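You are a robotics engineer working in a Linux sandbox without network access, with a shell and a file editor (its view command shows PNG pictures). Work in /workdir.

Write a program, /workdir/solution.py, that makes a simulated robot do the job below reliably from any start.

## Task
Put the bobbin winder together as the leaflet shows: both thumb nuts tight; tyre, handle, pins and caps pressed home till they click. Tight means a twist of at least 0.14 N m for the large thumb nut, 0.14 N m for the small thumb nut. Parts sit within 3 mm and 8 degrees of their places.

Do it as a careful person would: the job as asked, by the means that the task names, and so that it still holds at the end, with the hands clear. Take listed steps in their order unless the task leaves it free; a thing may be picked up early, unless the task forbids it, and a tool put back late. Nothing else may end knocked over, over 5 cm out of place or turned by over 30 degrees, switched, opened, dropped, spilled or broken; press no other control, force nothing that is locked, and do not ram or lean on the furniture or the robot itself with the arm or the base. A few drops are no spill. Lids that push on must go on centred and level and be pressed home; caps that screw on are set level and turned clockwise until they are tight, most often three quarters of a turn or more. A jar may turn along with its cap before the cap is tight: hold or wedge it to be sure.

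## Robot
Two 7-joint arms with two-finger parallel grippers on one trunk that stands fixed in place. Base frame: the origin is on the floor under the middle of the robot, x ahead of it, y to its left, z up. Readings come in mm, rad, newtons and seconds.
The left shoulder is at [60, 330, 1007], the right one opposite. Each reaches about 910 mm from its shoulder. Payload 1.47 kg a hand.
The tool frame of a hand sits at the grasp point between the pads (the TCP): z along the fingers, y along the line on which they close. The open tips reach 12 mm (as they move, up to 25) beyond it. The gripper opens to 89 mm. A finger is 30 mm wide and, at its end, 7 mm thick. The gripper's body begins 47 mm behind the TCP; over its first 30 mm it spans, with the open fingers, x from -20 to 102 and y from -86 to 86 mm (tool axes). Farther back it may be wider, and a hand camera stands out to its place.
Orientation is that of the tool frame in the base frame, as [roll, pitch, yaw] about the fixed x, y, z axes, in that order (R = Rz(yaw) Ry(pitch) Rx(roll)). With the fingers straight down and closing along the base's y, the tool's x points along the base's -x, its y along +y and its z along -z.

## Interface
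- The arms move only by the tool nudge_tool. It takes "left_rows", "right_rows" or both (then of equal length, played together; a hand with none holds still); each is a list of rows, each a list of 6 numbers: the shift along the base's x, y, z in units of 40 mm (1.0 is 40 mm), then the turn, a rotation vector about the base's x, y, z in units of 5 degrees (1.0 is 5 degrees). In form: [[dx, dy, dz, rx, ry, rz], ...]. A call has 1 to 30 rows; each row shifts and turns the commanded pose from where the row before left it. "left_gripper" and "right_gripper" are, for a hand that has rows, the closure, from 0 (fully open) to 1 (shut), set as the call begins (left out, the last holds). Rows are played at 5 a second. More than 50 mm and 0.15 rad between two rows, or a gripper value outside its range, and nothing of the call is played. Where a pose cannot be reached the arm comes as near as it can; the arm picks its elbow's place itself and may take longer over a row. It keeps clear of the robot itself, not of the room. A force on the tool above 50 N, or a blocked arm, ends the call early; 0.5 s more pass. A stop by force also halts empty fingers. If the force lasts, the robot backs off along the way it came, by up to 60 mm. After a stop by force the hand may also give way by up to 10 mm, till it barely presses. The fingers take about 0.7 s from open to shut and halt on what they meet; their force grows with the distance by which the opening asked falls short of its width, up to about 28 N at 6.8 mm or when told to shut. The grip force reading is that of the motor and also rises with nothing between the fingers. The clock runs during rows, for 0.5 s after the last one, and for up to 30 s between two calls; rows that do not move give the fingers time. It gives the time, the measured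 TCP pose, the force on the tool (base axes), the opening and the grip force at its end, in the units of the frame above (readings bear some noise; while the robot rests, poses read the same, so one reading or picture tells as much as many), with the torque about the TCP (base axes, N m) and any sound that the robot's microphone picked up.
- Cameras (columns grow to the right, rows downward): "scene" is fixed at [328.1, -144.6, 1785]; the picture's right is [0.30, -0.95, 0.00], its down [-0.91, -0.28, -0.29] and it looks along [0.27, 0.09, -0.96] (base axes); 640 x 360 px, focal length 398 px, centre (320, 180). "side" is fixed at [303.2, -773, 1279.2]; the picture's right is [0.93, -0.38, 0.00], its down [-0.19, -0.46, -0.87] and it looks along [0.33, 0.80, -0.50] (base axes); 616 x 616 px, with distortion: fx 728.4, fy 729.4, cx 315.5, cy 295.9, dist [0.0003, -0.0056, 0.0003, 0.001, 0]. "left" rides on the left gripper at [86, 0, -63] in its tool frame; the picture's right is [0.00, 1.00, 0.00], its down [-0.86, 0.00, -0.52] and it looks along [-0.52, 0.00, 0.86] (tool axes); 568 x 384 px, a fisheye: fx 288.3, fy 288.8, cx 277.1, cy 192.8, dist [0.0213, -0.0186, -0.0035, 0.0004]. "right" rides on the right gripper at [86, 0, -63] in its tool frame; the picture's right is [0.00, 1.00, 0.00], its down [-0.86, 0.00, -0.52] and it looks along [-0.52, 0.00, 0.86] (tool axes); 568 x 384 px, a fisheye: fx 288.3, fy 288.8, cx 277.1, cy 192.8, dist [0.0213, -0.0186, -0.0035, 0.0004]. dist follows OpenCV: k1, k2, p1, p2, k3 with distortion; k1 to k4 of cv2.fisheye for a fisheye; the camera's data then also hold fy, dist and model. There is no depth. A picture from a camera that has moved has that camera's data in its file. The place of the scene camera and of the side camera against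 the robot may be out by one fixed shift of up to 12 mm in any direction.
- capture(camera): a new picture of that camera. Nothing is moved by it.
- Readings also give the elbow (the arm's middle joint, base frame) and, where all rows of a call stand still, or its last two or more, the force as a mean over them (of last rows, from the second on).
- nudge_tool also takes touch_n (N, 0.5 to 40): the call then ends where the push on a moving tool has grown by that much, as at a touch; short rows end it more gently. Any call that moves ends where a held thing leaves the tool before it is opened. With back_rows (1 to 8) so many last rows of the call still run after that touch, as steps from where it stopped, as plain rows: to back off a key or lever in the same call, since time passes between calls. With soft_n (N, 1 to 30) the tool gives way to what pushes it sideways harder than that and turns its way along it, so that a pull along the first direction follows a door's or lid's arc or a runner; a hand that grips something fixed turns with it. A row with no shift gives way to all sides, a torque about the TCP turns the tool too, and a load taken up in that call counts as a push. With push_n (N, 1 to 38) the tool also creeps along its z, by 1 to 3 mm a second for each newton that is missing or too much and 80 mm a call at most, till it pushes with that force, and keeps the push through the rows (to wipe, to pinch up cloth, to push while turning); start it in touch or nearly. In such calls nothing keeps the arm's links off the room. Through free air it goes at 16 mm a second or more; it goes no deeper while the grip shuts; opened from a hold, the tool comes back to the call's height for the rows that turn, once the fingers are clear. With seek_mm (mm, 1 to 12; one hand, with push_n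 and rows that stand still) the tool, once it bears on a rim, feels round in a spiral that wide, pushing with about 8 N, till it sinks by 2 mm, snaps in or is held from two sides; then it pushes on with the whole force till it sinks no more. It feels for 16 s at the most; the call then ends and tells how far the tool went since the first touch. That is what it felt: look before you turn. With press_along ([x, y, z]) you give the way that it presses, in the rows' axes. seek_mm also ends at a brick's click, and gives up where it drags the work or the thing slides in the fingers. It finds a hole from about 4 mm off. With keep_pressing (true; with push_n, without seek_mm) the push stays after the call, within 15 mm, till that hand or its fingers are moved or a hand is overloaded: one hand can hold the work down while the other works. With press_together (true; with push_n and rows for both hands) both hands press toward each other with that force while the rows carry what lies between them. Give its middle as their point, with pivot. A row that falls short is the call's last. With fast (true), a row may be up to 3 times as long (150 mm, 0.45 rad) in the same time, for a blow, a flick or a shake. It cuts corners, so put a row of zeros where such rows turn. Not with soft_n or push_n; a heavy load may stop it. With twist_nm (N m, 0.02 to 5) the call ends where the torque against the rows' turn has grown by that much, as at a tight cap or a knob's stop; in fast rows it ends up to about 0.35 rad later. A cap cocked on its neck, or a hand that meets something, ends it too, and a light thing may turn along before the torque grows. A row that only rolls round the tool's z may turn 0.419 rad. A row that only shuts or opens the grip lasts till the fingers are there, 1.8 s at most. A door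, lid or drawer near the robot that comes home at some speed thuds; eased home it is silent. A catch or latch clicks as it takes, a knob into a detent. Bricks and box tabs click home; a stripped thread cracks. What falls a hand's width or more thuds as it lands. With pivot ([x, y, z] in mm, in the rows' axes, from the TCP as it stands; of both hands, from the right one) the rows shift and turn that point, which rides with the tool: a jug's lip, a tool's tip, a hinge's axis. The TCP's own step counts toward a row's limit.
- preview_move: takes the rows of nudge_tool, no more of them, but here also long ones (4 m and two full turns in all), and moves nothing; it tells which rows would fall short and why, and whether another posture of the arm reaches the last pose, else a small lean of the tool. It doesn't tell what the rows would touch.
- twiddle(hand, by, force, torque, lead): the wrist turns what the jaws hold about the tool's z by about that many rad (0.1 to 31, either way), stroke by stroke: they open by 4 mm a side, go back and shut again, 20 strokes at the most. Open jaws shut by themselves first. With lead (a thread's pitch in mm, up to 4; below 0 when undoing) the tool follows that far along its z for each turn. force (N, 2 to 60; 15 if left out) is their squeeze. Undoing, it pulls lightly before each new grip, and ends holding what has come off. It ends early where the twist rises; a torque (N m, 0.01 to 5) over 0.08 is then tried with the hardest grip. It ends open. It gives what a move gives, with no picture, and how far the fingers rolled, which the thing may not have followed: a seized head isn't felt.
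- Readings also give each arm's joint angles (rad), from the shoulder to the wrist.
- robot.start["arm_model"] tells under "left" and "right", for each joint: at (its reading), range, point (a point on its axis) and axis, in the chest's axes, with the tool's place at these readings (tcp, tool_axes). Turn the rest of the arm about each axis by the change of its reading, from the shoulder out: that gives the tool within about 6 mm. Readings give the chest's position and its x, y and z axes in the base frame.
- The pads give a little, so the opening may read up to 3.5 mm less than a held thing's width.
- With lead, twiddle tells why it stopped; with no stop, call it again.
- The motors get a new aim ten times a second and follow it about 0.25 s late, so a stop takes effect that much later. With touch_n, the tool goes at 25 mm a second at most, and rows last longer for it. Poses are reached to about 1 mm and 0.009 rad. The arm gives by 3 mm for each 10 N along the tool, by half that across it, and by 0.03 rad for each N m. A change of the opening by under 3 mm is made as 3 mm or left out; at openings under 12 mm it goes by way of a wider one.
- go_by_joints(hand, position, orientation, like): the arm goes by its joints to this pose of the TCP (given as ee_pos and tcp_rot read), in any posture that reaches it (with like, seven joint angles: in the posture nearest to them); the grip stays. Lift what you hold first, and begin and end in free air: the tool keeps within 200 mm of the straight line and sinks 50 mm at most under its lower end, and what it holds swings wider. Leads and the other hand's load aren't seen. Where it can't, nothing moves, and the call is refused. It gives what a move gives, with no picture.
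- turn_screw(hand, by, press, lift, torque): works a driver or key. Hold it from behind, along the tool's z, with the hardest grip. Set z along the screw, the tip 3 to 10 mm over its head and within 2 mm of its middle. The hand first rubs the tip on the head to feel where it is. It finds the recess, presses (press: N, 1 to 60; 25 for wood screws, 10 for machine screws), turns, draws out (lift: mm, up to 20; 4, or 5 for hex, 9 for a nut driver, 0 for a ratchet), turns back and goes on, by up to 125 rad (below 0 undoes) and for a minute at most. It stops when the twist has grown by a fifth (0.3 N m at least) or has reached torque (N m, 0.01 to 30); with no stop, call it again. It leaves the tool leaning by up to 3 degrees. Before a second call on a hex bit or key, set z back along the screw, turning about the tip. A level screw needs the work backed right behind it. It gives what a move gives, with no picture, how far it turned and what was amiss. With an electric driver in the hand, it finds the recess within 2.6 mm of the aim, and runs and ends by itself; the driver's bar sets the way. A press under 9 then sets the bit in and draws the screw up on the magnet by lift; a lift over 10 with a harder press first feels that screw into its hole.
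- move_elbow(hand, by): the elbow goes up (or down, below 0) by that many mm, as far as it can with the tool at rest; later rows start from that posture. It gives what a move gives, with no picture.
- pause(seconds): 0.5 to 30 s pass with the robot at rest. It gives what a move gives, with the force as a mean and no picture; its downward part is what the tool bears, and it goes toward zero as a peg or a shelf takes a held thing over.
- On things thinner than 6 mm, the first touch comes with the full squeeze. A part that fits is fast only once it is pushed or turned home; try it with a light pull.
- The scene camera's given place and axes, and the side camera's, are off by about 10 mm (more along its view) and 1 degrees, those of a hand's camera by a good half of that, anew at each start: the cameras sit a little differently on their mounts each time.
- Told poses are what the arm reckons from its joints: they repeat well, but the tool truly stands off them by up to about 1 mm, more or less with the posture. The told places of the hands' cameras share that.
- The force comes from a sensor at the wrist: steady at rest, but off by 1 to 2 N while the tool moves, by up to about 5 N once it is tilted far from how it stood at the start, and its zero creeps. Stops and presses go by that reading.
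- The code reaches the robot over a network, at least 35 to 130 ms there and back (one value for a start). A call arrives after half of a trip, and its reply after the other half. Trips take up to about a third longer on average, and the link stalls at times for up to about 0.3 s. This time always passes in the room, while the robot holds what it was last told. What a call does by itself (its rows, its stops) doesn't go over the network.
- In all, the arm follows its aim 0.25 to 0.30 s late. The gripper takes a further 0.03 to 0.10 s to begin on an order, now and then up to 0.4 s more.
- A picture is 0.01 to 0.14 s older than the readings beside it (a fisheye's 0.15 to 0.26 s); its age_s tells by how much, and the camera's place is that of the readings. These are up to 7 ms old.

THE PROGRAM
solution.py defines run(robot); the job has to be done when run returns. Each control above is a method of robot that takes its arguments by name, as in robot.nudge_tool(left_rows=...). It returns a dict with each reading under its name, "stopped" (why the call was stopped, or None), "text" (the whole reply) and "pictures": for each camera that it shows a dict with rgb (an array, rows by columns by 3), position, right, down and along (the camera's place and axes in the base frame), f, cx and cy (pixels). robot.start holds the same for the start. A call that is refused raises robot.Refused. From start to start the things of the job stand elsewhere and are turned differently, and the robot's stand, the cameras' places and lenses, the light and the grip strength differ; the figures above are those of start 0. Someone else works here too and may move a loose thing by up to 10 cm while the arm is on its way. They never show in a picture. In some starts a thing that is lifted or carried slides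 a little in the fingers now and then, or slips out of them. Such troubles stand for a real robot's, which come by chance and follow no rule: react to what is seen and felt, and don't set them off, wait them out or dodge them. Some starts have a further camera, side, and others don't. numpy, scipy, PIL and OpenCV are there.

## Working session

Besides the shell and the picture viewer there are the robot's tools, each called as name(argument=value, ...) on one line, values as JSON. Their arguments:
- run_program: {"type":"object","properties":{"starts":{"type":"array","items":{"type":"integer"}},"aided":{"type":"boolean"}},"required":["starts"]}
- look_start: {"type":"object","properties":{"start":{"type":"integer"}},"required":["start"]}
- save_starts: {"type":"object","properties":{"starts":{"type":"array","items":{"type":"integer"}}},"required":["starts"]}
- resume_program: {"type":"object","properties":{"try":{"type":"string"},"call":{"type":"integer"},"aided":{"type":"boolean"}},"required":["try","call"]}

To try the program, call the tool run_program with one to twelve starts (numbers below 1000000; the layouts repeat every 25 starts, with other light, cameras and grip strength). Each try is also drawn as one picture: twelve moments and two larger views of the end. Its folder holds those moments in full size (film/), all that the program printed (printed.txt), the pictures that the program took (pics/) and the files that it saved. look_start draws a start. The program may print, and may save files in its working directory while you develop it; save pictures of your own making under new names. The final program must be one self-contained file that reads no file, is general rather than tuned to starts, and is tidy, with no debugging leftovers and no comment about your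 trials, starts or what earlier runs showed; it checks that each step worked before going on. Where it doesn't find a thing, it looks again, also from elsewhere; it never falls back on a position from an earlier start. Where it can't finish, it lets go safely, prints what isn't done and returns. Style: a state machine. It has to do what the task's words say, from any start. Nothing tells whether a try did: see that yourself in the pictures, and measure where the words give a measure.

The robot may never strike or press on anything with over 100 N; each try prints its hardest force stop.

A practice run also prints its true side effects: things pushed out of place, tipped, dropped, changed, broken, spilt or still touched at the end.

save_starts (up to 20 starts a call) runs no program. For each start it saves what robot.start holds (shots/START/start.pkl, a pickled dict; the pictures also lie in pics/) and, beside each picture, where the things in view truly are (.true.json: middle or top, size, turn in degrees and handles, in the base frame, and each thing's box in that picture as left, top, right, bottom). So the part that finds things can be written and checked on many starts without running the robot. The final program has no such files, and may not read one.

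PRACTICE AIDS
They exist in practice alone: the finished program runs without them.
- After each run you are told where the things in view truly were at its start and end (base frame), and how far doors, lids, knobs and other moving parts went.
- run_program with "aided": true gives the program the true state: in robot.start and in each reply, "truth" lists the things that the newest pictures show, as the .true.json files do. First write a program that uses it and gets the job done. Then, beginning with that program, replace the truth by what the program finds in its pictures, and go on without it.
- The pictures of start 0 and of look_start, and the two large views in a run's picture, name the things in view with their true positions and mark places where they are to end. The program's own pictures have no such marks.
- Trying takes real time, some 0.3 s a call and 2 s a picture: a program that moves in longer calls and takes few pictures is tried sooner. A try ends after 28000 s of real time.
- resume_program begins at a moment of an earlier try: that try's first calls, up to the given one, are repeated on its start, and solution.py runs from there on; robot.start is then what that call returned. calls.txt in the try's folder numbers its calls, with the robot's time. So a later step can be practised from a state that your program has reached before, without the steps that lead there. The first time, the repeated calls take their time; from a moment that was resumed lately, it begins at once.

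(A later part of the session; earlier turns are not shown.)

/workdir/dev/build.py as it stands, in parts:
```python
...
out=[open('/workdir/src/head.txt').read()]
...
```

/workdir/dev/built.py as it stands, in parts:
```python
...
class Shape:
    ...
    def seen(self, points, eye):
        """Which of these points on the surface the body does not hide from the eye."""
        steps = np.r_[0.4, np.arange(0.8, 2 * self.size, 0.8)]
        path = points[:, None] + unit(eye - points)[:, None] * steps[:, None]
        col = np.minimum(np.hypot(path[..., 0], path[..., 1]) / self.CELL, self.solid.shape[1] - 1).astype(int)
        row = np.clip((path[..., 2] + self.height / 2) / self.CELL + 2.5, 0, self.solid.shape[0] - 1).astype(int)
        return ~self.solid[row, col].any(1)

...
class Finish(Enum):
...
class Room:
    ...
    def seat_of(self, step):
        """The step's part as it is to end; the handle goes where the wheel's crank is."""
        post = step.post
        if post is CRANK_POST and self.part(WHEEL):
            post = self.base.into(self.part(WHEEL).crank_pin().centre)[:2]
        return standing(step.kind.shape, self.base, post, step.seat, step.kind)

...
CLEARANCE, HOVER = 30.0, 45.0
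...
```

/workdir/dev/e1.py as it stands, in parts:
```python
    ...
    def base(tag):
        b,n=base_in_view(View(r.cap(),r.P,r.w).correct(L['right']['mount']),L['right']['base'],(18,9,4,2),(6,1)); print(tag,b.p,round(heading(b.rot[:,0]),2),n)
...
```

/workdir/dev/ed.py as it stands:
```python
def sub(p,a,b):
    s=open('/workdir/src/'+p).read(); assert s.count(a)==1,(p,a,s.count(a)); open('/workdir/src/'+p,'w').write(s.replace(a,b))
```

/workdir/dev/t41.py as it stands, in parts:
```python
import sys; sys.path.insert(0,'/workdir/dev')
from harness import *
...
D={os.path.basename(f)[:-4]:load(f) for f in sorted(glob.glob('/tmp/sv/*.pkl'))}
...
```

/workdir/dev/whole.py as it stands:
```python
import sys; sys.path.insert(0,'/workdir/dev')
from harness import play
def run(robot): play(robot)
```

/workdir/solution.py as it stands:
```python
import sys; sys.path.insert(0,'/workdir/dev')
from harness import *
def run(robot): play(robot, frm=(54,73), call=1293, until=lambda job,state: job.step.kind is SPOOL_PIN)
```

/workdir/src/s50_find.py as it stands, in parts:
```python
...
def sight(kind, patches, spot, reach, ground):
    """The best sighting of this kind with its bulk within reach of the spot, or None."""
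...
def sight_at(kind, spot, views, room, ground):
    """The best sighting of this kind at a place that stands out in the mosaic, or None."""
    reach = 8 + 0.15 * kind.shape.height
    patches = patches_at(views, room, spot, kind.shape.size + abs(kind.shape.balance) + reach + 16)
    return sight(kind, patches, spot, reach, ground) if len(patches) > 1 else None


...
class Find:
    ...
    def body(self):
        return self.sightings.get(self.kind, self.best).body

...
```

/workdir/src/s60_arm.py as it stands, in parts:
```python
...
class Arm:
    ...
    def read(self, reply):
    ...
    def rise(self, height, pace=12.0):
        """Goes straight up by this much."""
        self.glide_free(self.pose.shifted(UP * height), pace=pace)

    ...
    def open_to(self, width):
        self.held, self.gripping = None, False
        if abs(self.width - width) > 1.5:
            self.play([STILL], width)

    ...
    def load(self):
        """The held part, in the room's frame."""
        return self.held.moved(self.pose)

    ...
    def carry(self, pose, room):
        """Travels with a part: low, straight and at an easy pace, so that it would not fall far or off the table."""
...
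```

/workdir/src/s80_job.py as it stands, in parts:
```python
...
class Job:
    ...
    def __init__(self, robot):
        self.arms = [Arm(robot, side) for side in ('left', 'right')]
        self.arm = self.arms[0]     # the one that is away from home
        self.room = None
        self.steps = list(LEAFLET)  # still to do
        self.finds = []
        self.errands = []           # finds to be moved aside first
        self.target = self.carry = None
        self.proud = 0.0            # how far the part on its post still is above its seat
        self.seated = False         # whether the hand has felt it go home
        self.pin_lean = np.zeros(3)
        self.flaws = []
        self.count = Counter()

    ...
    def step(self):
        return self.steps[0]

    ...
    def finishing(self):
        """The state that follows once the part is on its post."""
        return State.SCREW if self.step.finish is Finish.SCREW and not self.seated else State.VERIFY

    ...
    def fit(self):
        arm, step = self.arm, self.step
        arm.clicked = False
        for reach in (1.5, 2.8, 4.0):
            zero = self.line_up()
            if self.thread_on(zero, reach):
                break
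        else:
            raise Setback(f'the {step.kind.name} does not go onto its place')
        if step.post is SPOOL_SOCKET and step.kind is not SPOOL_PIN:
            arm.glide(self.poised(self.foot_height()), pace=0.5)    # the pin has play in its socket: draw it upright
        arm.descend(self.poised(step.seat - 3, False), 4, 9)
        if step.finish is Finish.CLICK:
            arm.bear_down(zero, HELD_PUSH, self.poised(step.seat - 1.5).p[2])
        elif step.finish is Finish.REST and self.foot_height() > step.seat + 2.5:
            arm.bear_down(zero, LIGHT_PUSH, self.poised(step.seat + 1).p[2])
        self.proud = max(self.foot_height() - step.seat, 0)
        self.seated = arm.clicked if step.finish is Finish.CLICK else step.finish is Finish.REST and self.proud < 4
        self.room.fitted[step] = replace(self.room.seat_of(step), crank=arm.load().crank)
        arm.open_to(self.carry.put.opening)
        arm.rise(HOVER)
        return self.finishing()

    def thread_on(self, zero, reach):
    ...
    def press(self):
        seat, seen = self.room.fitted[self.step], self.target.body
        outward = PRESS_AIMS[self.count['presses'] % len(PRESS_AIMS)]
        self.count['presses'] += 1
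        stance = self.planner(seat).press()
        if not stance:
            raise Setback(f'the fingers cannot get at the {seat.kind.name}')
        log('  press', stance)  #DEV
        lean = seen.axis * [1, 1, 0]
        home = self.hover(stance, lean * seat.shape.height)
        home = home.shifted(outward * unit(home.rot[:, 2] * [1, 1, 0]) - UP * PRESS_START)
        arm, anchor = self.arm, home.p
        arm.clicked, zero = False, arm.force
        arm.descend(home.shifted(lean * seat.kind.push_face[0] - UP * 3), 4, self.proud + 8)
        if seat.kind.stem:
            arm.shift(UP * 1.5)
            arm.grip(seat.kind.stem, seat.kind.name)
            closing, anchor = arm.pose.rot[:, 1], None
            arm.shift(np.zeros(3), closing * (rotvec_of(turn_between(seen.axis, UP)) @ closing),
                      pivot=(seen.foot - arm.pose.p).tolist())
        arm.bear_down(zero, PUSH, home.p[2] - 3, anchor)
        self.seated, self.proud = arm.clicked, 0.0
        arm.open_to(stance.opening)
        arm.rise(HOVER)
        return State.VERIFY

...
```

```bash
cd /workdir && awk '/INSPECT.*spool cap/{f=1} f' runs/055*/out.txt | cut -c1-170 | head -90; grep -vE "^    #" runs/056*/out.txt | cut -c1-160 | sed -n 41,50p
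```

```text
INSPECT #1660 spool cap t=2330 cpu=9
   seen spool cap [627.1 214.5 753.4] moved [-0.1 -0.1  0.3] tilt 0 hd 11 m 0.76 c 0.67 spool_cap:61
PLAN #1675 spool cap t=2349 cpu=9
PICK #1675 spool cap t=2349 cpu=10
  carry 1.6 grip 1.1 [l l10 to-3 y0 top o34 c0.5] [l l10 to2 y0 top o34 c0.1]
   hover [0.52 0.13 0.11] 0.74 53
    #1683 tcp [-60.9 274.6  27. ] F [-0.1 -0.3 -0.6] w 34.0 {'touch_n': 6} 
    #1684 tcp [-59.3 274.6  20.1] F [-0.2  0.  -0.8] w 34.0 {'touch_n': 4} 
    #1685 tcp [-59.3 274.6  20. ] F [-0.2  0.1 -0.8] w 25.2  
FIT #1686 spool cap t=2365 cpu=10
   carried 14 lift 20 off 0.8 dq [-0.04 -0.01  0.07 -0.03 -0.05  0.05  0.03] None
   base 59 [686.87 -60.11 755.96] -0.15
   held [ 0.2  -0.04 -0.22] 0.4 m 0.54 slid [-0.82  0.22 -1.67] 0.1 m 0.57
    #1694 foot [30.  91.5 75.2] F [-0.4 -0.1 -0.5] w 25.2 {'touch_n': 4} 
    #1696 foot [30.3 91.8 70.9] F [-0.6 -0.1  0.2] w 25.2 {'touch_n': 4} stopped in row 10 (left hand): TOUCH
    #1698 foot [30.3 91.8 70.8] F [ 0.6 -0.1  6.1] w 25.2  
    #1699 foot [30.3 91.4 70.7] F [-0.9  0.4 10.1] w 25.2  
    #1700 foot [30.2 91.7 70.6] F [-0.2  0.  13.9] w 25.2  
    #1701 foot [30.1 92.1 70.6] F [-0.3 -0.4 17.6] w 25.2  
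    #1702 foot [30.  91.9 70.4] F [ 0.2 -0.2 21.1] w 24.8  
    #1703 foot [29.8 92.  70.1] F [ 0.1 -0.4 24.2] w 25.2  
    #1705 tcp [30.2 91.6 97. ] F [-0.3 -0.2 -0.3] w 34.4  heard: snap
VERIFY #1706 spool cap t=2391 cpu=11
    #1707 tcp [ 30.6  91.2 141.9] F [-0.6 -0.2 -0.5] w 0.0  
   base 59 [687.18 -60.34 755.96] -0.12
   on post [(2.2, 0, 0.71, 0.8), (2.2, 2, 0.72, 0.8)]
PRESS #1715 spool cap t=2401 cpu=12
  press [l l15 to2 y0 top o0 c0.2]
   base 63 [686.98 -60.3  755.96] -0.09
    #1722 tcp [ 36.9  89.2 113.8] F [ 0.  -0.2 -0.4] w 0.0 {'touch_n': 6} 
    #1723 tcp [ 36.9  88.8 111.5] F [0.1 0.1 0.2] w 0.0 {'touch_n': 4} stopped in row 8 (left hand): TOUCH
    #1725 tcp [ 36.8  89.8 111.1] F [-0.1 -0.7  5.9] w 0.0  
    #1726 tcp [ 36.7  89.7 110.9] F [-0.6 -0.4 10.3] w 0.0  
    #1727 tcp [ 36.5  89.6 110.9] F [ 1.8 -0.9 12.9] w 0.0  
    #1728 tcp [ 36.7  89.2 110.7] F [-0.5  0.2 16.8] w 0.0  
    #1729 tcp [ 36.7  89.2 110.7] F [ 0.7 -0.5 20.5] w 0.0  
    #1730 tcp [ 37.   89.1 110.5] F [-1.1 -0.2 24.6] w 0.0  
    #1731 tcp [ 37.   89.4 110.6] F [ 0.6 -0.2 27.7] w 0.0  
    #1732 tcp [ 36.9  89.5 110.6] F [ 0.7 -0.5 31.7] w 0.0  
    #1733 tcp [ 36.8  89.  111.2] F [-2.2  0.   2.3] w 0.0  stopped in row 2 (left hand): the arm was blocked
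VERIFY #1734 spool cap t=2425 cpu=12
   base 58 [687.25 -60.44 755.96] -0.13
   on post [(2.2, 0, 0.68, 0.79), (2.2, 0, 0.68, 0.79)]
PRESS #1742 spool cap t=2433 cpu=13
  press [l l15 to2 y0 top o0 c0.2]
   base 63 [687.21 -60.29 755.96] -0.1
    #1749 tcp [ 37.1  88.  112.4] F [-0.1 -0.1 -0.6] w 0.0 {'touch_n': 6} 
    #1750 tcp [ 38.1  88.5 111.3] F [-0.2 -0.3  0.2] w 0.0 {'touch_n': 4} stopped in row 7 (left hand): TOUCH
    #1752 tcp [ 38.1  87.7 111.2] F [0.  0.  5.8] w 0.0  
    #1753 tcp [ 38.   88.4 111. ] F [ 0.6 -0.5  9.2] w 0.0  
    #1754 tcp [ 37.8  88.9 110.9] F [ 0.7 -0.5 12.8] w 0.0  
    #1755 tcp [ 37.9  88.7 110.8] F [ 0.1 -0.8 16.7] w 0.0  
    #1756 tcp [ 37.8  88.5 110.7] F [ 1.2 -0.7 20.3] w 0.0  
    #1757 tcp [ 37.9  88.5 110.6] F [ 1.9 -1.  23.7] w 0.0  
    #1758 tcp [ 37.9  88.4 110.6] F [ 0.8 -0.9 27.6] w 0.0  
    #1759 tcp [ 37.9  88.3 110.6] F [-0.2 -0.9 31.5] w 0.0  
    #1760 tcp [ 37.8  87.8 111.3] F [-1.3  0.   2.4] w 0.0  stopped in row 2 (left hand): the arm was blocked
VERIFY #1761 spool cap t=2457 cpu=14
   base 60 [687.27 -60.16 755.96] -0.03
   on post [(2.0, 0, 0.68, 0.77), (2.3, 0, 0.73, 0.77)]
PRESS #1768 spool cap t=2465 cpu=15
  press [l l15 to2 y0 top o0 c0.2]
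   base 64 [687.04 -60.18 755.96] -0.07
    #1774 tcp [ 35.8  89.8 113.2] F [-0.4 -0.1 -0.5] w 0.0 {'touch_n': 6} 
    #1775 tcp [ 36.2  89.5 111.6] F [-0.1  0.2  0.2] w 0.0 {'touch_n': 4} stopped in row 8 (left hand): TOUCH
    #1777 tcp [ 35.2  90.  111.3] F [ 1.5 -0.1  4.8] w 0.0  
    #1778 tcp [ 35.2  89.6 111.2] F [0.  0.5 9.1] w 0.0  
    #1779 tcp [ 35.3  89.6 111.1] F [-0.5  0.6 13.2] w 0.0  
    #1780 tcp [ 35.5  89.9 110.9] F [-1.   0.4 17.5] w 0.0  
    #1781 tcp [ 35.4  90.1 110.9] F [-0.3  0.3 20.8] w 0.0  
    #1782 tcp [ 35.4  90.1 110.9] F [-0.7  0.3 24.4] w 0.0  
    #1783 tcp [ 35.4  89.9 110.8] F [-0.2  0.2 27.9] w 0.0  
    #1784 tcp [ 35.3  89.9 110.8] F [-0.8  0.6 31.8] w 0.0  
    #1785 tcp [ 34.7  90.  111.4] F [-1.4  0.   1.8] w 0.0  stopped in row 2 (left hand): the arm was blocked
VERIFY #1786 spool cap t=2488 cpu=16
   base 60 [687.26 -60.34 755.96] -0.03
   on post [(2.2, 0, 0.76, 0.77), (2.2, 0, 0.76, 0.77)]
PRESS #1793 spool cap t=2495 cpu=17
  press [l l15 to2 y0 top o0 c0.2]
   base 64 [687.09 -60.23 755.96] -0.07
    #1799 tcp [ 36.   90.  112.2] F [ 0.1  0.  -0.8] w 0.0 {'touch_n': 6} 
    #1800 tcp [ 36.6  89.2 111.6] F [ 0.2 -0.1  0.1] w 0.0 {'touch_n': 4} stopped in row 7 (left hand): TOUCH
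    #1802 tcp [ 36.4  89.6 111.3] F [0.3 0.  5.6] w 0.0  
    #1803 tcp [ 36.7  89.2 111.1] F [-1.3 -0.1 10. ] w 0.0  
    #1804 tcp [ 36.4  89.7 111.1] F [-0.6  0.2 13. ] w 0.0  
    #1805 tcp [ 36.3  89.5 111. ] F [-0.3  0.6 16.7] w 0.0  
    #1806 tcp [ 36.4  89.5 110.9] F [-0.6  0.4 20.8] w 0.0  
    #1807 tcp [ 36.6  89.7 110.9] F [-1.   0.5 25.2] w 0.0  
    #1808 tcp [ 36.5  89.7 110.8] F [-0.3  0.8 28.7] w 0.0  
    #1809 tcp [ 36.5  89.7 110.8] F [-1.2  0.7 32.1] w 0.0  
INSPECT #1574 tension spring t=2050 cpu=53
Fitted: tension spring
INSPECT #1574 small thumb nut t=2050 cpu=53
   seen small thumb nut [567.5 203.5 746.6] moved [-0.5  0.2 -0. ] tilt 0 hd -86 m 0.42 c 0.60 small_thumb_nut:28 brass_bobbin:25
PLAN #1587 small thumb nut t=2085 cpu=54
PICK #1587 small thumb nut t=2085 cpu=54
  carry 0.2 grip 0.2 [l l0 to108 y-0 top o30 c0.0] [l l0 to16 y0 top o30 c0.0]
   hover [ 0.08  0.55 -0.02] 0.50 25
FIT #1598 small thumb nut t=2101 cpu=55
   carried 15 lift 20 off 1.1 dq [-0.13 -0.    0.22 -0.03 -0.18  0.05  0.1 ] None
```

```bash
cd /workdir && python - <<'EOF'
import glob,re,collections
import numpy as np
S=collections.defaultdict(list); late=[]
for f in sorted(glob.glob('runs/03[89]*/out.txt')+glob.glob('runs/0[45]*/out.txt')):
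    L=open(f).read().split('\n'); last=None
    for i,l in enumerate(L):
        if l.startswith('   on post'): last=eval(l[11:])
        if l.startswith('Fitted') and last: S[l[8:]].append((last[1],f[6:-8].replace('_start',':'))); last=None
for k,v in S.items():
    z=np.array([x[0][0] for x in v]); m=np.array([x[0][2] for x in v]); t=np.array([x[0][1] for x in v])
    print('%-16s n%d z'%(k,len(v)),np.percentile(z,[0,10,50,90,100]).round(1),'tilt',np.percentile(t,[50,90,100]).round(),'match',np.sort(m)[:5], [x[1] for x in v if x[0][0]>1.5])
EOF
sed -n 80,140p src/s25_parts.py
```

```text
spacer           n82 z [-0.9 -0.1  0.2  0.7  1.4] tilt [0. 1. 1.] match [0.35 0.36 0.38 0.4  0.41] []
bobbin spindle   n41 z [-0.1  0.1  0.4  0.7  0.9] tilt [0. 1. 1.] match [0.39 0.44 0.44 0.46 0.47] []
rubber tyre      n42 z [-1.3 -0.6 -0.2  0.2  4.4] tilt [0. 1. 8.] match [0.32 0.32 0.32 0.34 0.34] ['46:18']
drive wheel      n40 z [-0.7 -0.5 -0.2  0.2  0.5] tilt [1. 1. 2.] match [0.36 0.4  0.41 0.41 0.42] []
large thumb nut  n40 z [-0.6  0.3  0.6  0.8  1. ] tilt [0. 0. 1.] match [0.42 0.47 0.47 0.47 0.47] []
crank handle     n40 z [0.  0.2 0.5 0.8 1.2] tilt [0. 1. 3.] match [0.43 0.48 0.5  0.51 0.53] []
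tension disc     n80 z [-0.3 -0.1  0.2  0.8  1.8] tilt [0. 1. 1.] match [0.42 0.42 0.44 0.44 0.44] ['38:52']
tension spring   n40 z [-0.4  0.1  0.8  1.9  2.5] tilt [0. 0. 0.] match [0.24 0.28 0.28 0.28 0.29] ['38:52', '38:59', '38:61', '46:22', '52:38', '52:41', '52:48', '54:62', '54:65', '54:66', '54:67', '54:70', '54:71']
small thumb nut  n40 z [-0.5 -0.2  0.2  0.8  1. ] tilt [0. 1. 1.] match [0.34 0.39 0.39 0.41 0.41] []
spool pin        n39 z [-0.4  0.2  0.7  2.   3.2] tilt [1. 2. 3.] match [0.36 0.37 0.37 0.39 0.4 ] ['38:50', '38:52', '38:53', '38:54', '38:55', '38:60']
thread guide     n38 z [-1.1 -0.8 -0.4 -0.1  1.7] tilt [1. 2. 4.] match [0.34 0.35 0.36 0.38 0.38] ['52:47']
felt pad         n38 z [-0.7 -0.3  0.2  1.   1.4] tilt [1. 1. 2.] match [0.43 0.44 0.45 0.46 0.47] []
brass bobbin     n38 z [-0.5 -0.2  0.2  0.5 19.5] tilt [0. 1. 1.] match [0.19 0.4  0.43 0.45 0.47] ['46:22']
cotton spool     n38 z [-0.3 -0.1  0.2  1.   1.4] tilt [0. 1. 1.] match [0.52 0.52 0.53 0.54 0.54] []
bobbin cap       n38 z [0.7 1.  1.5 2.  2.3] tilt [3. 3. 6.] match [0.4  0.43 0.44 0.45 0.47] ['38:50', '38:52', '38:54', '38:56', '38:57', '38:60', '38:61', '52:38', '52:43', '52:44', '52:47', '54:65', '54:66', '54:67', '54:68', '54:69', '54:70']
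spool cap        n37 z [0.5 0.8 1.2 1.5 2.1] tilt [1. 3. 6.] match [0.46 0.48 0.53 0.54 0.56] ['38:52', '38:54', '54:66', '55:72']
CRANK_PIN = rod(2.5, 14, 0.7)
CRANK_RADIUS = 33.0
WHEEL_FACE = 12.0

# What stands on the base, in the frame of its top.
WHEEL_POST, SPINDLE_POST, TENSION_POST = (0.0, -60.0), (0.1, 0.6), (-32.0, 58.0)
GUIDE_SOCKET, SPOOL_SOCKET = (40.0, 40.0), (30.0, 92.0)
CRANK_HEADING = -90.0
CRANK_POST = tuple(WHEEL_POST + CRANK_RADIUS * level(CRANK_HEADING)[:2])
FIXTURES = {
    WHEEL_POST: rod(4, 47.2, 1.2),
    SPINDLE_POST: rod(4, 25.6, 1.2),
    TENSION_POST: Shape([(0, 0), (8.8, 0), (8.8, 10), (3, 10), (3, 42.4), (2.1, 43.4), (0, 43.4)]),
    GUIDE_SOCKET: Shape([(2.6, 0), (7, 0), (7, 11.6), (6.4, 12.2), (2.6, 12.2)]),
    SPOOL_SOCKET: Shape([(3.1, 0), (9, 0), (9, 11.5), (8.4, 12.1), (3.1, 12.1)]),
}


class Finish(Enum):
    REST = auto()
    CLICK = auto()
    SCREW = auto()


@dataclass(eq=False)
class Step:
    """Where a part goes: the heights of its foot over the base as it first meets its place, and when it is home."""

    kind: Kind
    post: tuple
    entry: float
    seat: float
    finish: Finish = Finish.REST
    pitch: float = 0.0


LEAFLET = (
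    Step(SPACER, SPINDLE_POST, 25.6, 0),
    Step(SPACER, WHEEL_POST, 47.2, 0),
    Step(SPINDLE, SPINDLE_POST, 25.6, 10),
    Step(TYRE, SPINDLE_POST, 31.2, 12.3, Finish.CLICK),
    Step(WHEEL, WHEEL_POST, 47.2, 10),
    Step(LARGE_NUT, WHEEL_POST, 47.2, 34, Finish.SCREW, 1.25),
    Step(HANDLE, CRANK_POST, 36, 22, Finish.CLICK),
    Step(DISC, TENSION_POST, 43.4, 10),
    Step(DISC, TENSION_POST, 43.4, 15),
    Step(SPRING, TENSION_POST, 43.4, 20),
    Step(SMALL_NUT, TENSION_POST, 43.4, 32, Finish.SCREW, 1.0),
    Step(SPOOL_PIN, SPOOL_SOCKET, 12.1, 0, Finish.CLICK),
    Step(GUIDE, GUIDE_SOCKET, 12.2, 0.5, Finish.CLICK),
    Step(FELT, SPOOL_SOCKET, 79, 22),
    Step(BOBBIN, SPINDLE_POST, 53, 31.2),
    Step(SPOOL, SPOOL_SOCKET, 79, 26),
    Step(BOBBIN_CAP, SPINDLE_POST, 53, 43.2, Finish.CLICK),
    Step(SPOOL_CAP, SPOOL_SOCKET, 79, 69, Finish.CLICK),
)
KINDS = tuple(dict.fromkeys(step.kind for step in LEAFLET))  #DEV
```

```bash
cd /workdir && grep -B12 "Fitted: cotton spool" runs/055*/out.txt | cut -c1-160;  awk '/INSPECT.*spool pin/{f=1} /Fitted: spool pin/{f=0} f' runs/054_start72/out.txt | cut -c1-150 | tail -n 50
```

```text
   carried 13 lift 21 off 1.1 dq [-0.03 -0.01  0.06 -0.05 -0.05  0.06  0.02] None
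   base 61 [686.69 -60.35 755.96] -0.14
   held [ 0.51 -0.6  -0.42] 0.5 m 0.61 slid [ 0.22 -0.5  -0.92] 0.7 m 0.63
    #1591 foot [29.6 91.7 75.7] F [ 0.2 -0.3 -0.6] w 26.8 {'touch_n': 4} 
    #1593 foot [29.7 91.3 32. ] F [-0.3 -0.4 -0.7] w 26.8 {'touch_n': 6} 
    #1594 foot [29.7 91.7 25.6] F [-0.6 -0.3  0. ] w 26.8 {'touch_n': 4} stopped in row 10 (left hand): TOUCH
VERIFY #1596 cotton spool t=2248 cpu=5
    #1598 tcp [ 26.7  92.6 134.6] F [-0.6 -0.4 -0.5] w 0.0  
   base 56 [686.95 -60.33 755.96] -0.06
   on post [(0.1, 1, 0.7, 0.71), (0.1, 1, 0.7, 0.71)]
   tip [-0.17 -0.39 -0.22] 0.34
   felt [(0.7, 0.59, 28, 0.36), (8.6, 0.22, -3, 0.11)]
Fitted: cotton spool
INSPECT #1234 spool pin t=1750 cpu=119
   seen spool pin [587.3 371.9 748.1] moved [ 0.1 -0.7 -0.3] tilt 99 hd -125 m 0.54 c 0.76 spool_pin:56
PLAN #1246 spool pin t=1765 cpu=120
PICK #1246 spool pin t=1765 cpu=121
  carry 7.2 grip 1.4 [l l59 to50 y-0 top o30 c3.2] [l l40 to-52 y0 low o30 c2.6]
   hover [0.32 1.4  0.02] 0.58 61
    #1254 tcp [-94.7 439.7  19. ] F [-0.1 -0.5 -0.6] w 30.0 {'touch_n': 6} 
    #1255 tcp [-95.3 440.   13.6] F [-0.7 -0.5 -1.1] w 30.0 {'touch_n': 4} 
    #1256 tcp [-94.9 440.   15.1] F [-0.2 -0.6  0. ] w 21.2  
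FIT #1257 spool pin t=1781 cpu=121
   carried 24 lift 17 off 0.6 dq [ 0.05 -0.04 -0.08 -0.    0.06  0.04 -0.02] None
   base 40 [686.58 -60.55 755.96] -0.1
   held [-0.03 -0.02  0.33] 0.2 m 0.58 slid [ 0.11 -0.53  0.34] 0.3 m 0.59
    #1264 foot [30.2 92.4  8.9] F [-0.8  0.1  0. ] w 21.2 {'touch_n': 4} 
    #1265 foot [30.2 92.3  8.2] F [-1.7  0.2  2.7] w 21.2 {'touch_n': 6} 
    #1266 foot [30.1 92.2  5.5] F [-0.1 -0.4 -0.3] w 21.2 {'touch_n': 4} stopped in row 6 (left hand): TOUCH
    #1268 foot [30.2 92.2  5.4] F [ 0.3 -0.3  5.4] w 21.2  
    #1269 foot [30.2 92.2  4.4] F [-0.6 -0.4  9.5] w 21.2  
    #1270 foot [30.2 92.3  3.2] F [ 0.9 -0.9 11.1] w 21.2  
    #1271 foot [30.1 92.4  1. ] F [ 1.3 -1.5 13.4] w 21.2  
    #1272 foot [30.  92.4  0.9] F [-2.1  0.7 19.8] w 21.2  
    #1273 foot [30.  92.3  1. ] F [-0.7 -1.  23.6] w 21.2  
VERIFY #1276 spool pin t=1808 cpu=121
    #1278 tcp [ 23.6 113.7 163.1] F [-0.2 -0.3 -0.8] w 0.0  
   base 59 [686.88 -60.44 755.96] -0.03
   on post [(1.4, 1, 0.51, 0.78), (1.4, 1, 0.51, 0.78)]
PRESS #1287 spool pin t=1821 cpu=122
  press [l l10 to2 y0 top o14 c0.1]
   base 64 [686.86 -60.2  755.96] -0.08
    #1295 tcp [38.4 88.6 55.1] F [-0.6 -0.1 -0.6] w 14.0 {'touch_n': 6} 
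    #1296 tcp [38.5 88.4 50.9] F [-0.5 -0.1 -0.1] w 14.0 {'touch_n': 4} stopped in row 10 (left hand): TOUCH
    #1298 tcp [38.3 88.7 51.7] F [-0.4 -0.1 -1.2] w 6.0  
    #1301 tcp [38.8 88.7 51.8] F [-2.4  0.7  5.9] w 6.0  
    #1302 tcp [38.4 88.9 51.7] F [ 0.3 -0.3  8.7] w 6.0  
    #1303 tcp [38.3 88.5 50.6] F [-0.3 -0.4 11.3] w 6.0  heard: snap
VERIFY #1306 spool pin t=1845 cpu=123
    #1308 tcp [ 38.5  88.5 135.9] F [-0.1 -0.1 -1. ] w 0.0  
   base 58 [687.02 -60.19 755.96] -0.04
   on post [(0.2, 1, 0.52, 0.76), (0.2, 1, 0.52, 0.76)]
   tip [-0.93 -0.19  0.07] 0.46
```

```bash
cd /workdir && for f in runs/054*/out.txt; do awk '/INSPECT.*spool cap/{f=1} f' $f | grep -B1 "snap" | cut -c5-60 | tr '\n' ' '; awk '/INSPECT.*spool cap/{f=1} f' $f | grep "on post" | tail -n 1; done; grep -h -o "heard: [a-z ,]*" runs/05[24]*/out.txt | sed 's/ stopped.*//' | sort | uniq -c
```

```text
#1612 foot [30.6 91.5 70.3] F [ 0.4 -0.2 13.5] w 26.0   #1613 foot [30.2 92.1 69.6] F [-0.8 -0.4 16.7] w 26.0  h    on post [(1.2, 0, 0.55, 0.8), (1.2, 3, 0.58, 0.8)]
#1890 foot [29.8 91.6 69.2] F [ 0.   0.1 13. ] w 25.6   #1891 foot [29.3 92.3 68.4] F [-0.2  0.5 15.8] w 25.6  h    on post [(1.2, 0, 0.63, 0.79), (1.2, 0, 0.64, 0.79)]
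#1741 tcp [ 36.5  90.6 110.6] F [ 1.8  0.2 22. ] w 0.0   #1742 tcp [ 37.2  90.7 109.4] F [ 1.6  0.4 25.3] w 0.0      on post [(-0.1, 0, 0.43, 0.81), (1.2, 0, 0.65, 0.81)]
#1634 foot [30.4 92.5 70.7] F [ 1.5  0.3 10.6] w 25.9   #1635 foot [30.1 92.  69.7] F [ 2.3 -0.1 12.9] w 25.9  h    on post [(1.1, 0, 0.6, 0.89), (1.1, 0, 0.6, 0.89)]
#1470 foot [29.7 92.3 71. ] F [ 0.  -0.7 19.4] w 25.9   #1471 foot [29.9 92.  70.1] F [-0.8 -0.3 22.5] w 25.9  h    on post [(1.5, 0, 0.55, 0.81), (1.6, 4, 0.56, 0.81)]
#1537 tcp [ 36.7  90.1 110.7] F [ 0.8 -0.9 21.7] w 0.0   #1538 tcp [ 36.9  89.5 109.6] F [-0.7 -0.8 25.2] w 0.0      on post [(0.8, 1, 0.6, 0.82), (0.8, 2, 0.62, 0.82)]
#1561 foot [29.8 92.  70. ] F [ 0.7  0.1 12.5] w 25.6   #1562 foot [30.  92.3 69. ] F [ 0.2  0.1 15.4] w 25.6  h    on post [(1.3, 0, 0.68, 0.77), (1.3, 0, 0.68, 0.77)]
#1442 foot [29.8 91.9 70.5] F [-0.2  0.4 16.9] w 25.7   #1443 foot [29.5 92.3 69.5] F [ 1.7  0.2 19.4] w 25.7  h    on post [(1.1, 0, 0.59, 0.81), (1.2, 1, 0.59, 0.81)]
#1399 foot [30.5 92.1 70.5] F [-1.8 -1.5  9.7] w 25.6   #1400 foot [29.9 92.9 69.7] F [-0.6 -0.8 12.8] w 25.6  h    on post [(1.2, 0, 0.64, 0.8), (1.2, 0, 0.64, 0.8)]
#1531 foot [30.5 92.2 70.4] F [ 0.4 -0.5 22.7] w 25.9   #1532 foot [30.  92.1 67.7] F [ 2.9 -1.1 24. ] w 25.9  h    on post [(0.8, 0, 0.62, 0.84), (0.9, 2, 0.64, 0.84)]
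    129 heard: snap
      4 heard: snap 
```

```bash
cd /workdir && cat > /tmp/e.py <<'EOF'
import sys,re; sys.path.insert(0,'/workdir/dev')
from ed import sub
sub('s50_find.py','''    return sight(kind, patches, spot, reach, ground) if len(patches) > 1 else None
''','''    seen = sight(kind, patches, spot, reach, ground) if len(patches) > 1 else None
    if seen and seen.body.centre[0] < room.front:
        seen.score *= 0.5   # the table's edge passes for many things
    return seen
''')
sub('s80_job.py','''        self.seated = arm.clicked if step.finish is Finish.CLICK else step.finish is Finish.REST and self.proud < 4
        self.room.fitted[step] = replace(self.room.seat_of(step), crank=arm.load().crank)
        arm.open_to(self.carry.put.opening)
        arm.rise(HOVER)
        return self.finishing()
''','''        self.seated = step.finish is Finish.REST and self.proud < 4
        self.room.fitted[step] = replace(self.room.seat_of(step), crank=arm.load().crank)
        self.release(self.carry.put.opening)
        return self.finishing()

    def release(self, opening):
        """Takes the hand off the part on its post; a catch may click as late as that."""
        try:
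            self.arm.open_to(opening)
            self.arm.rise(HOVER)
        finally:
            self.seated |= self.step.finish is Finish.CLICK and self.arm.clicked
''')
sub('s80_job.py','''        self.seated, self.proud = arm.clicked, 0.0
        arm.open_to(stance.opening)
        arm.rise(HOVER)
''','''        self.proud = 0.0
        self.release(stance.opening)
''')
EOF
python /tmp/e.py; python dev/build.py; cd dev; python - <<'EOF'
from t41 import *
print([(round(r.front),round(r.base.p[0])) for r,_ in D.values()])
EOF
cd ..; cp dev/whole.py solution.py
```

```text
unused: ['_', '__init__', '__matmul__', 'inspect', 'leave', 'pick', 'recover', 'screw', 'set_down', 'survey', 'turn_wheel', 'verify']
undefined: []
2808 lines; long: 0
[(507, 737), (505, 737), (505, 737), (505, 737), (508, 738), (505, 737), (507, 737), (507, 737), (455, 687), (505, 737), (507, 737), (507, 737), (507, 737), (506, 738), (507, 737), (507, 737), (457, 687), (505, 737), (507, 737), (505, 737), (505, 737), (507, 737), (505, 737), (507, 737), (508, 738), (507, 737), (507, 737), (456, 688), (507, 737), (507, 737), (505, 737), (507, 737), (506, 736), (507, 737), (507, 737), (507, 737), (507, 737), (505, 737), (505, 737), (455, 687), (507, 737)]
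```

```bash
cd /workdir && sed -i 's/seen.body.centre\[0\] < room.front:/seen.body.centre[0] < room.front - 5:/' src/s50_find.py && python dev/build.py && cp dev/whole.py solution.py && cat > dev/rep.sh <<'EOF'
cd /workdir; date; f=out.txt; ls runs/$1_*/out.txt >/dev/null 2>&1 || f=printed.txt
grep -E "Setback|Not done|put together|REFUSED|Traceback|passed its limit|blocked" runs/$1_start*/$f | sed "s|runs/$1_start||; s|/$f:| |" | uniq -c | cut -c5-200
EOF
```

```text
unused: ['_', '__init__', '__matmul__', 'inspect', 'leave', 'pick', 'recover', 'screw', 'set_down', 'survey', 'turn_wheel', 'verify']
undefined: []
2808 lines; long: 0
```

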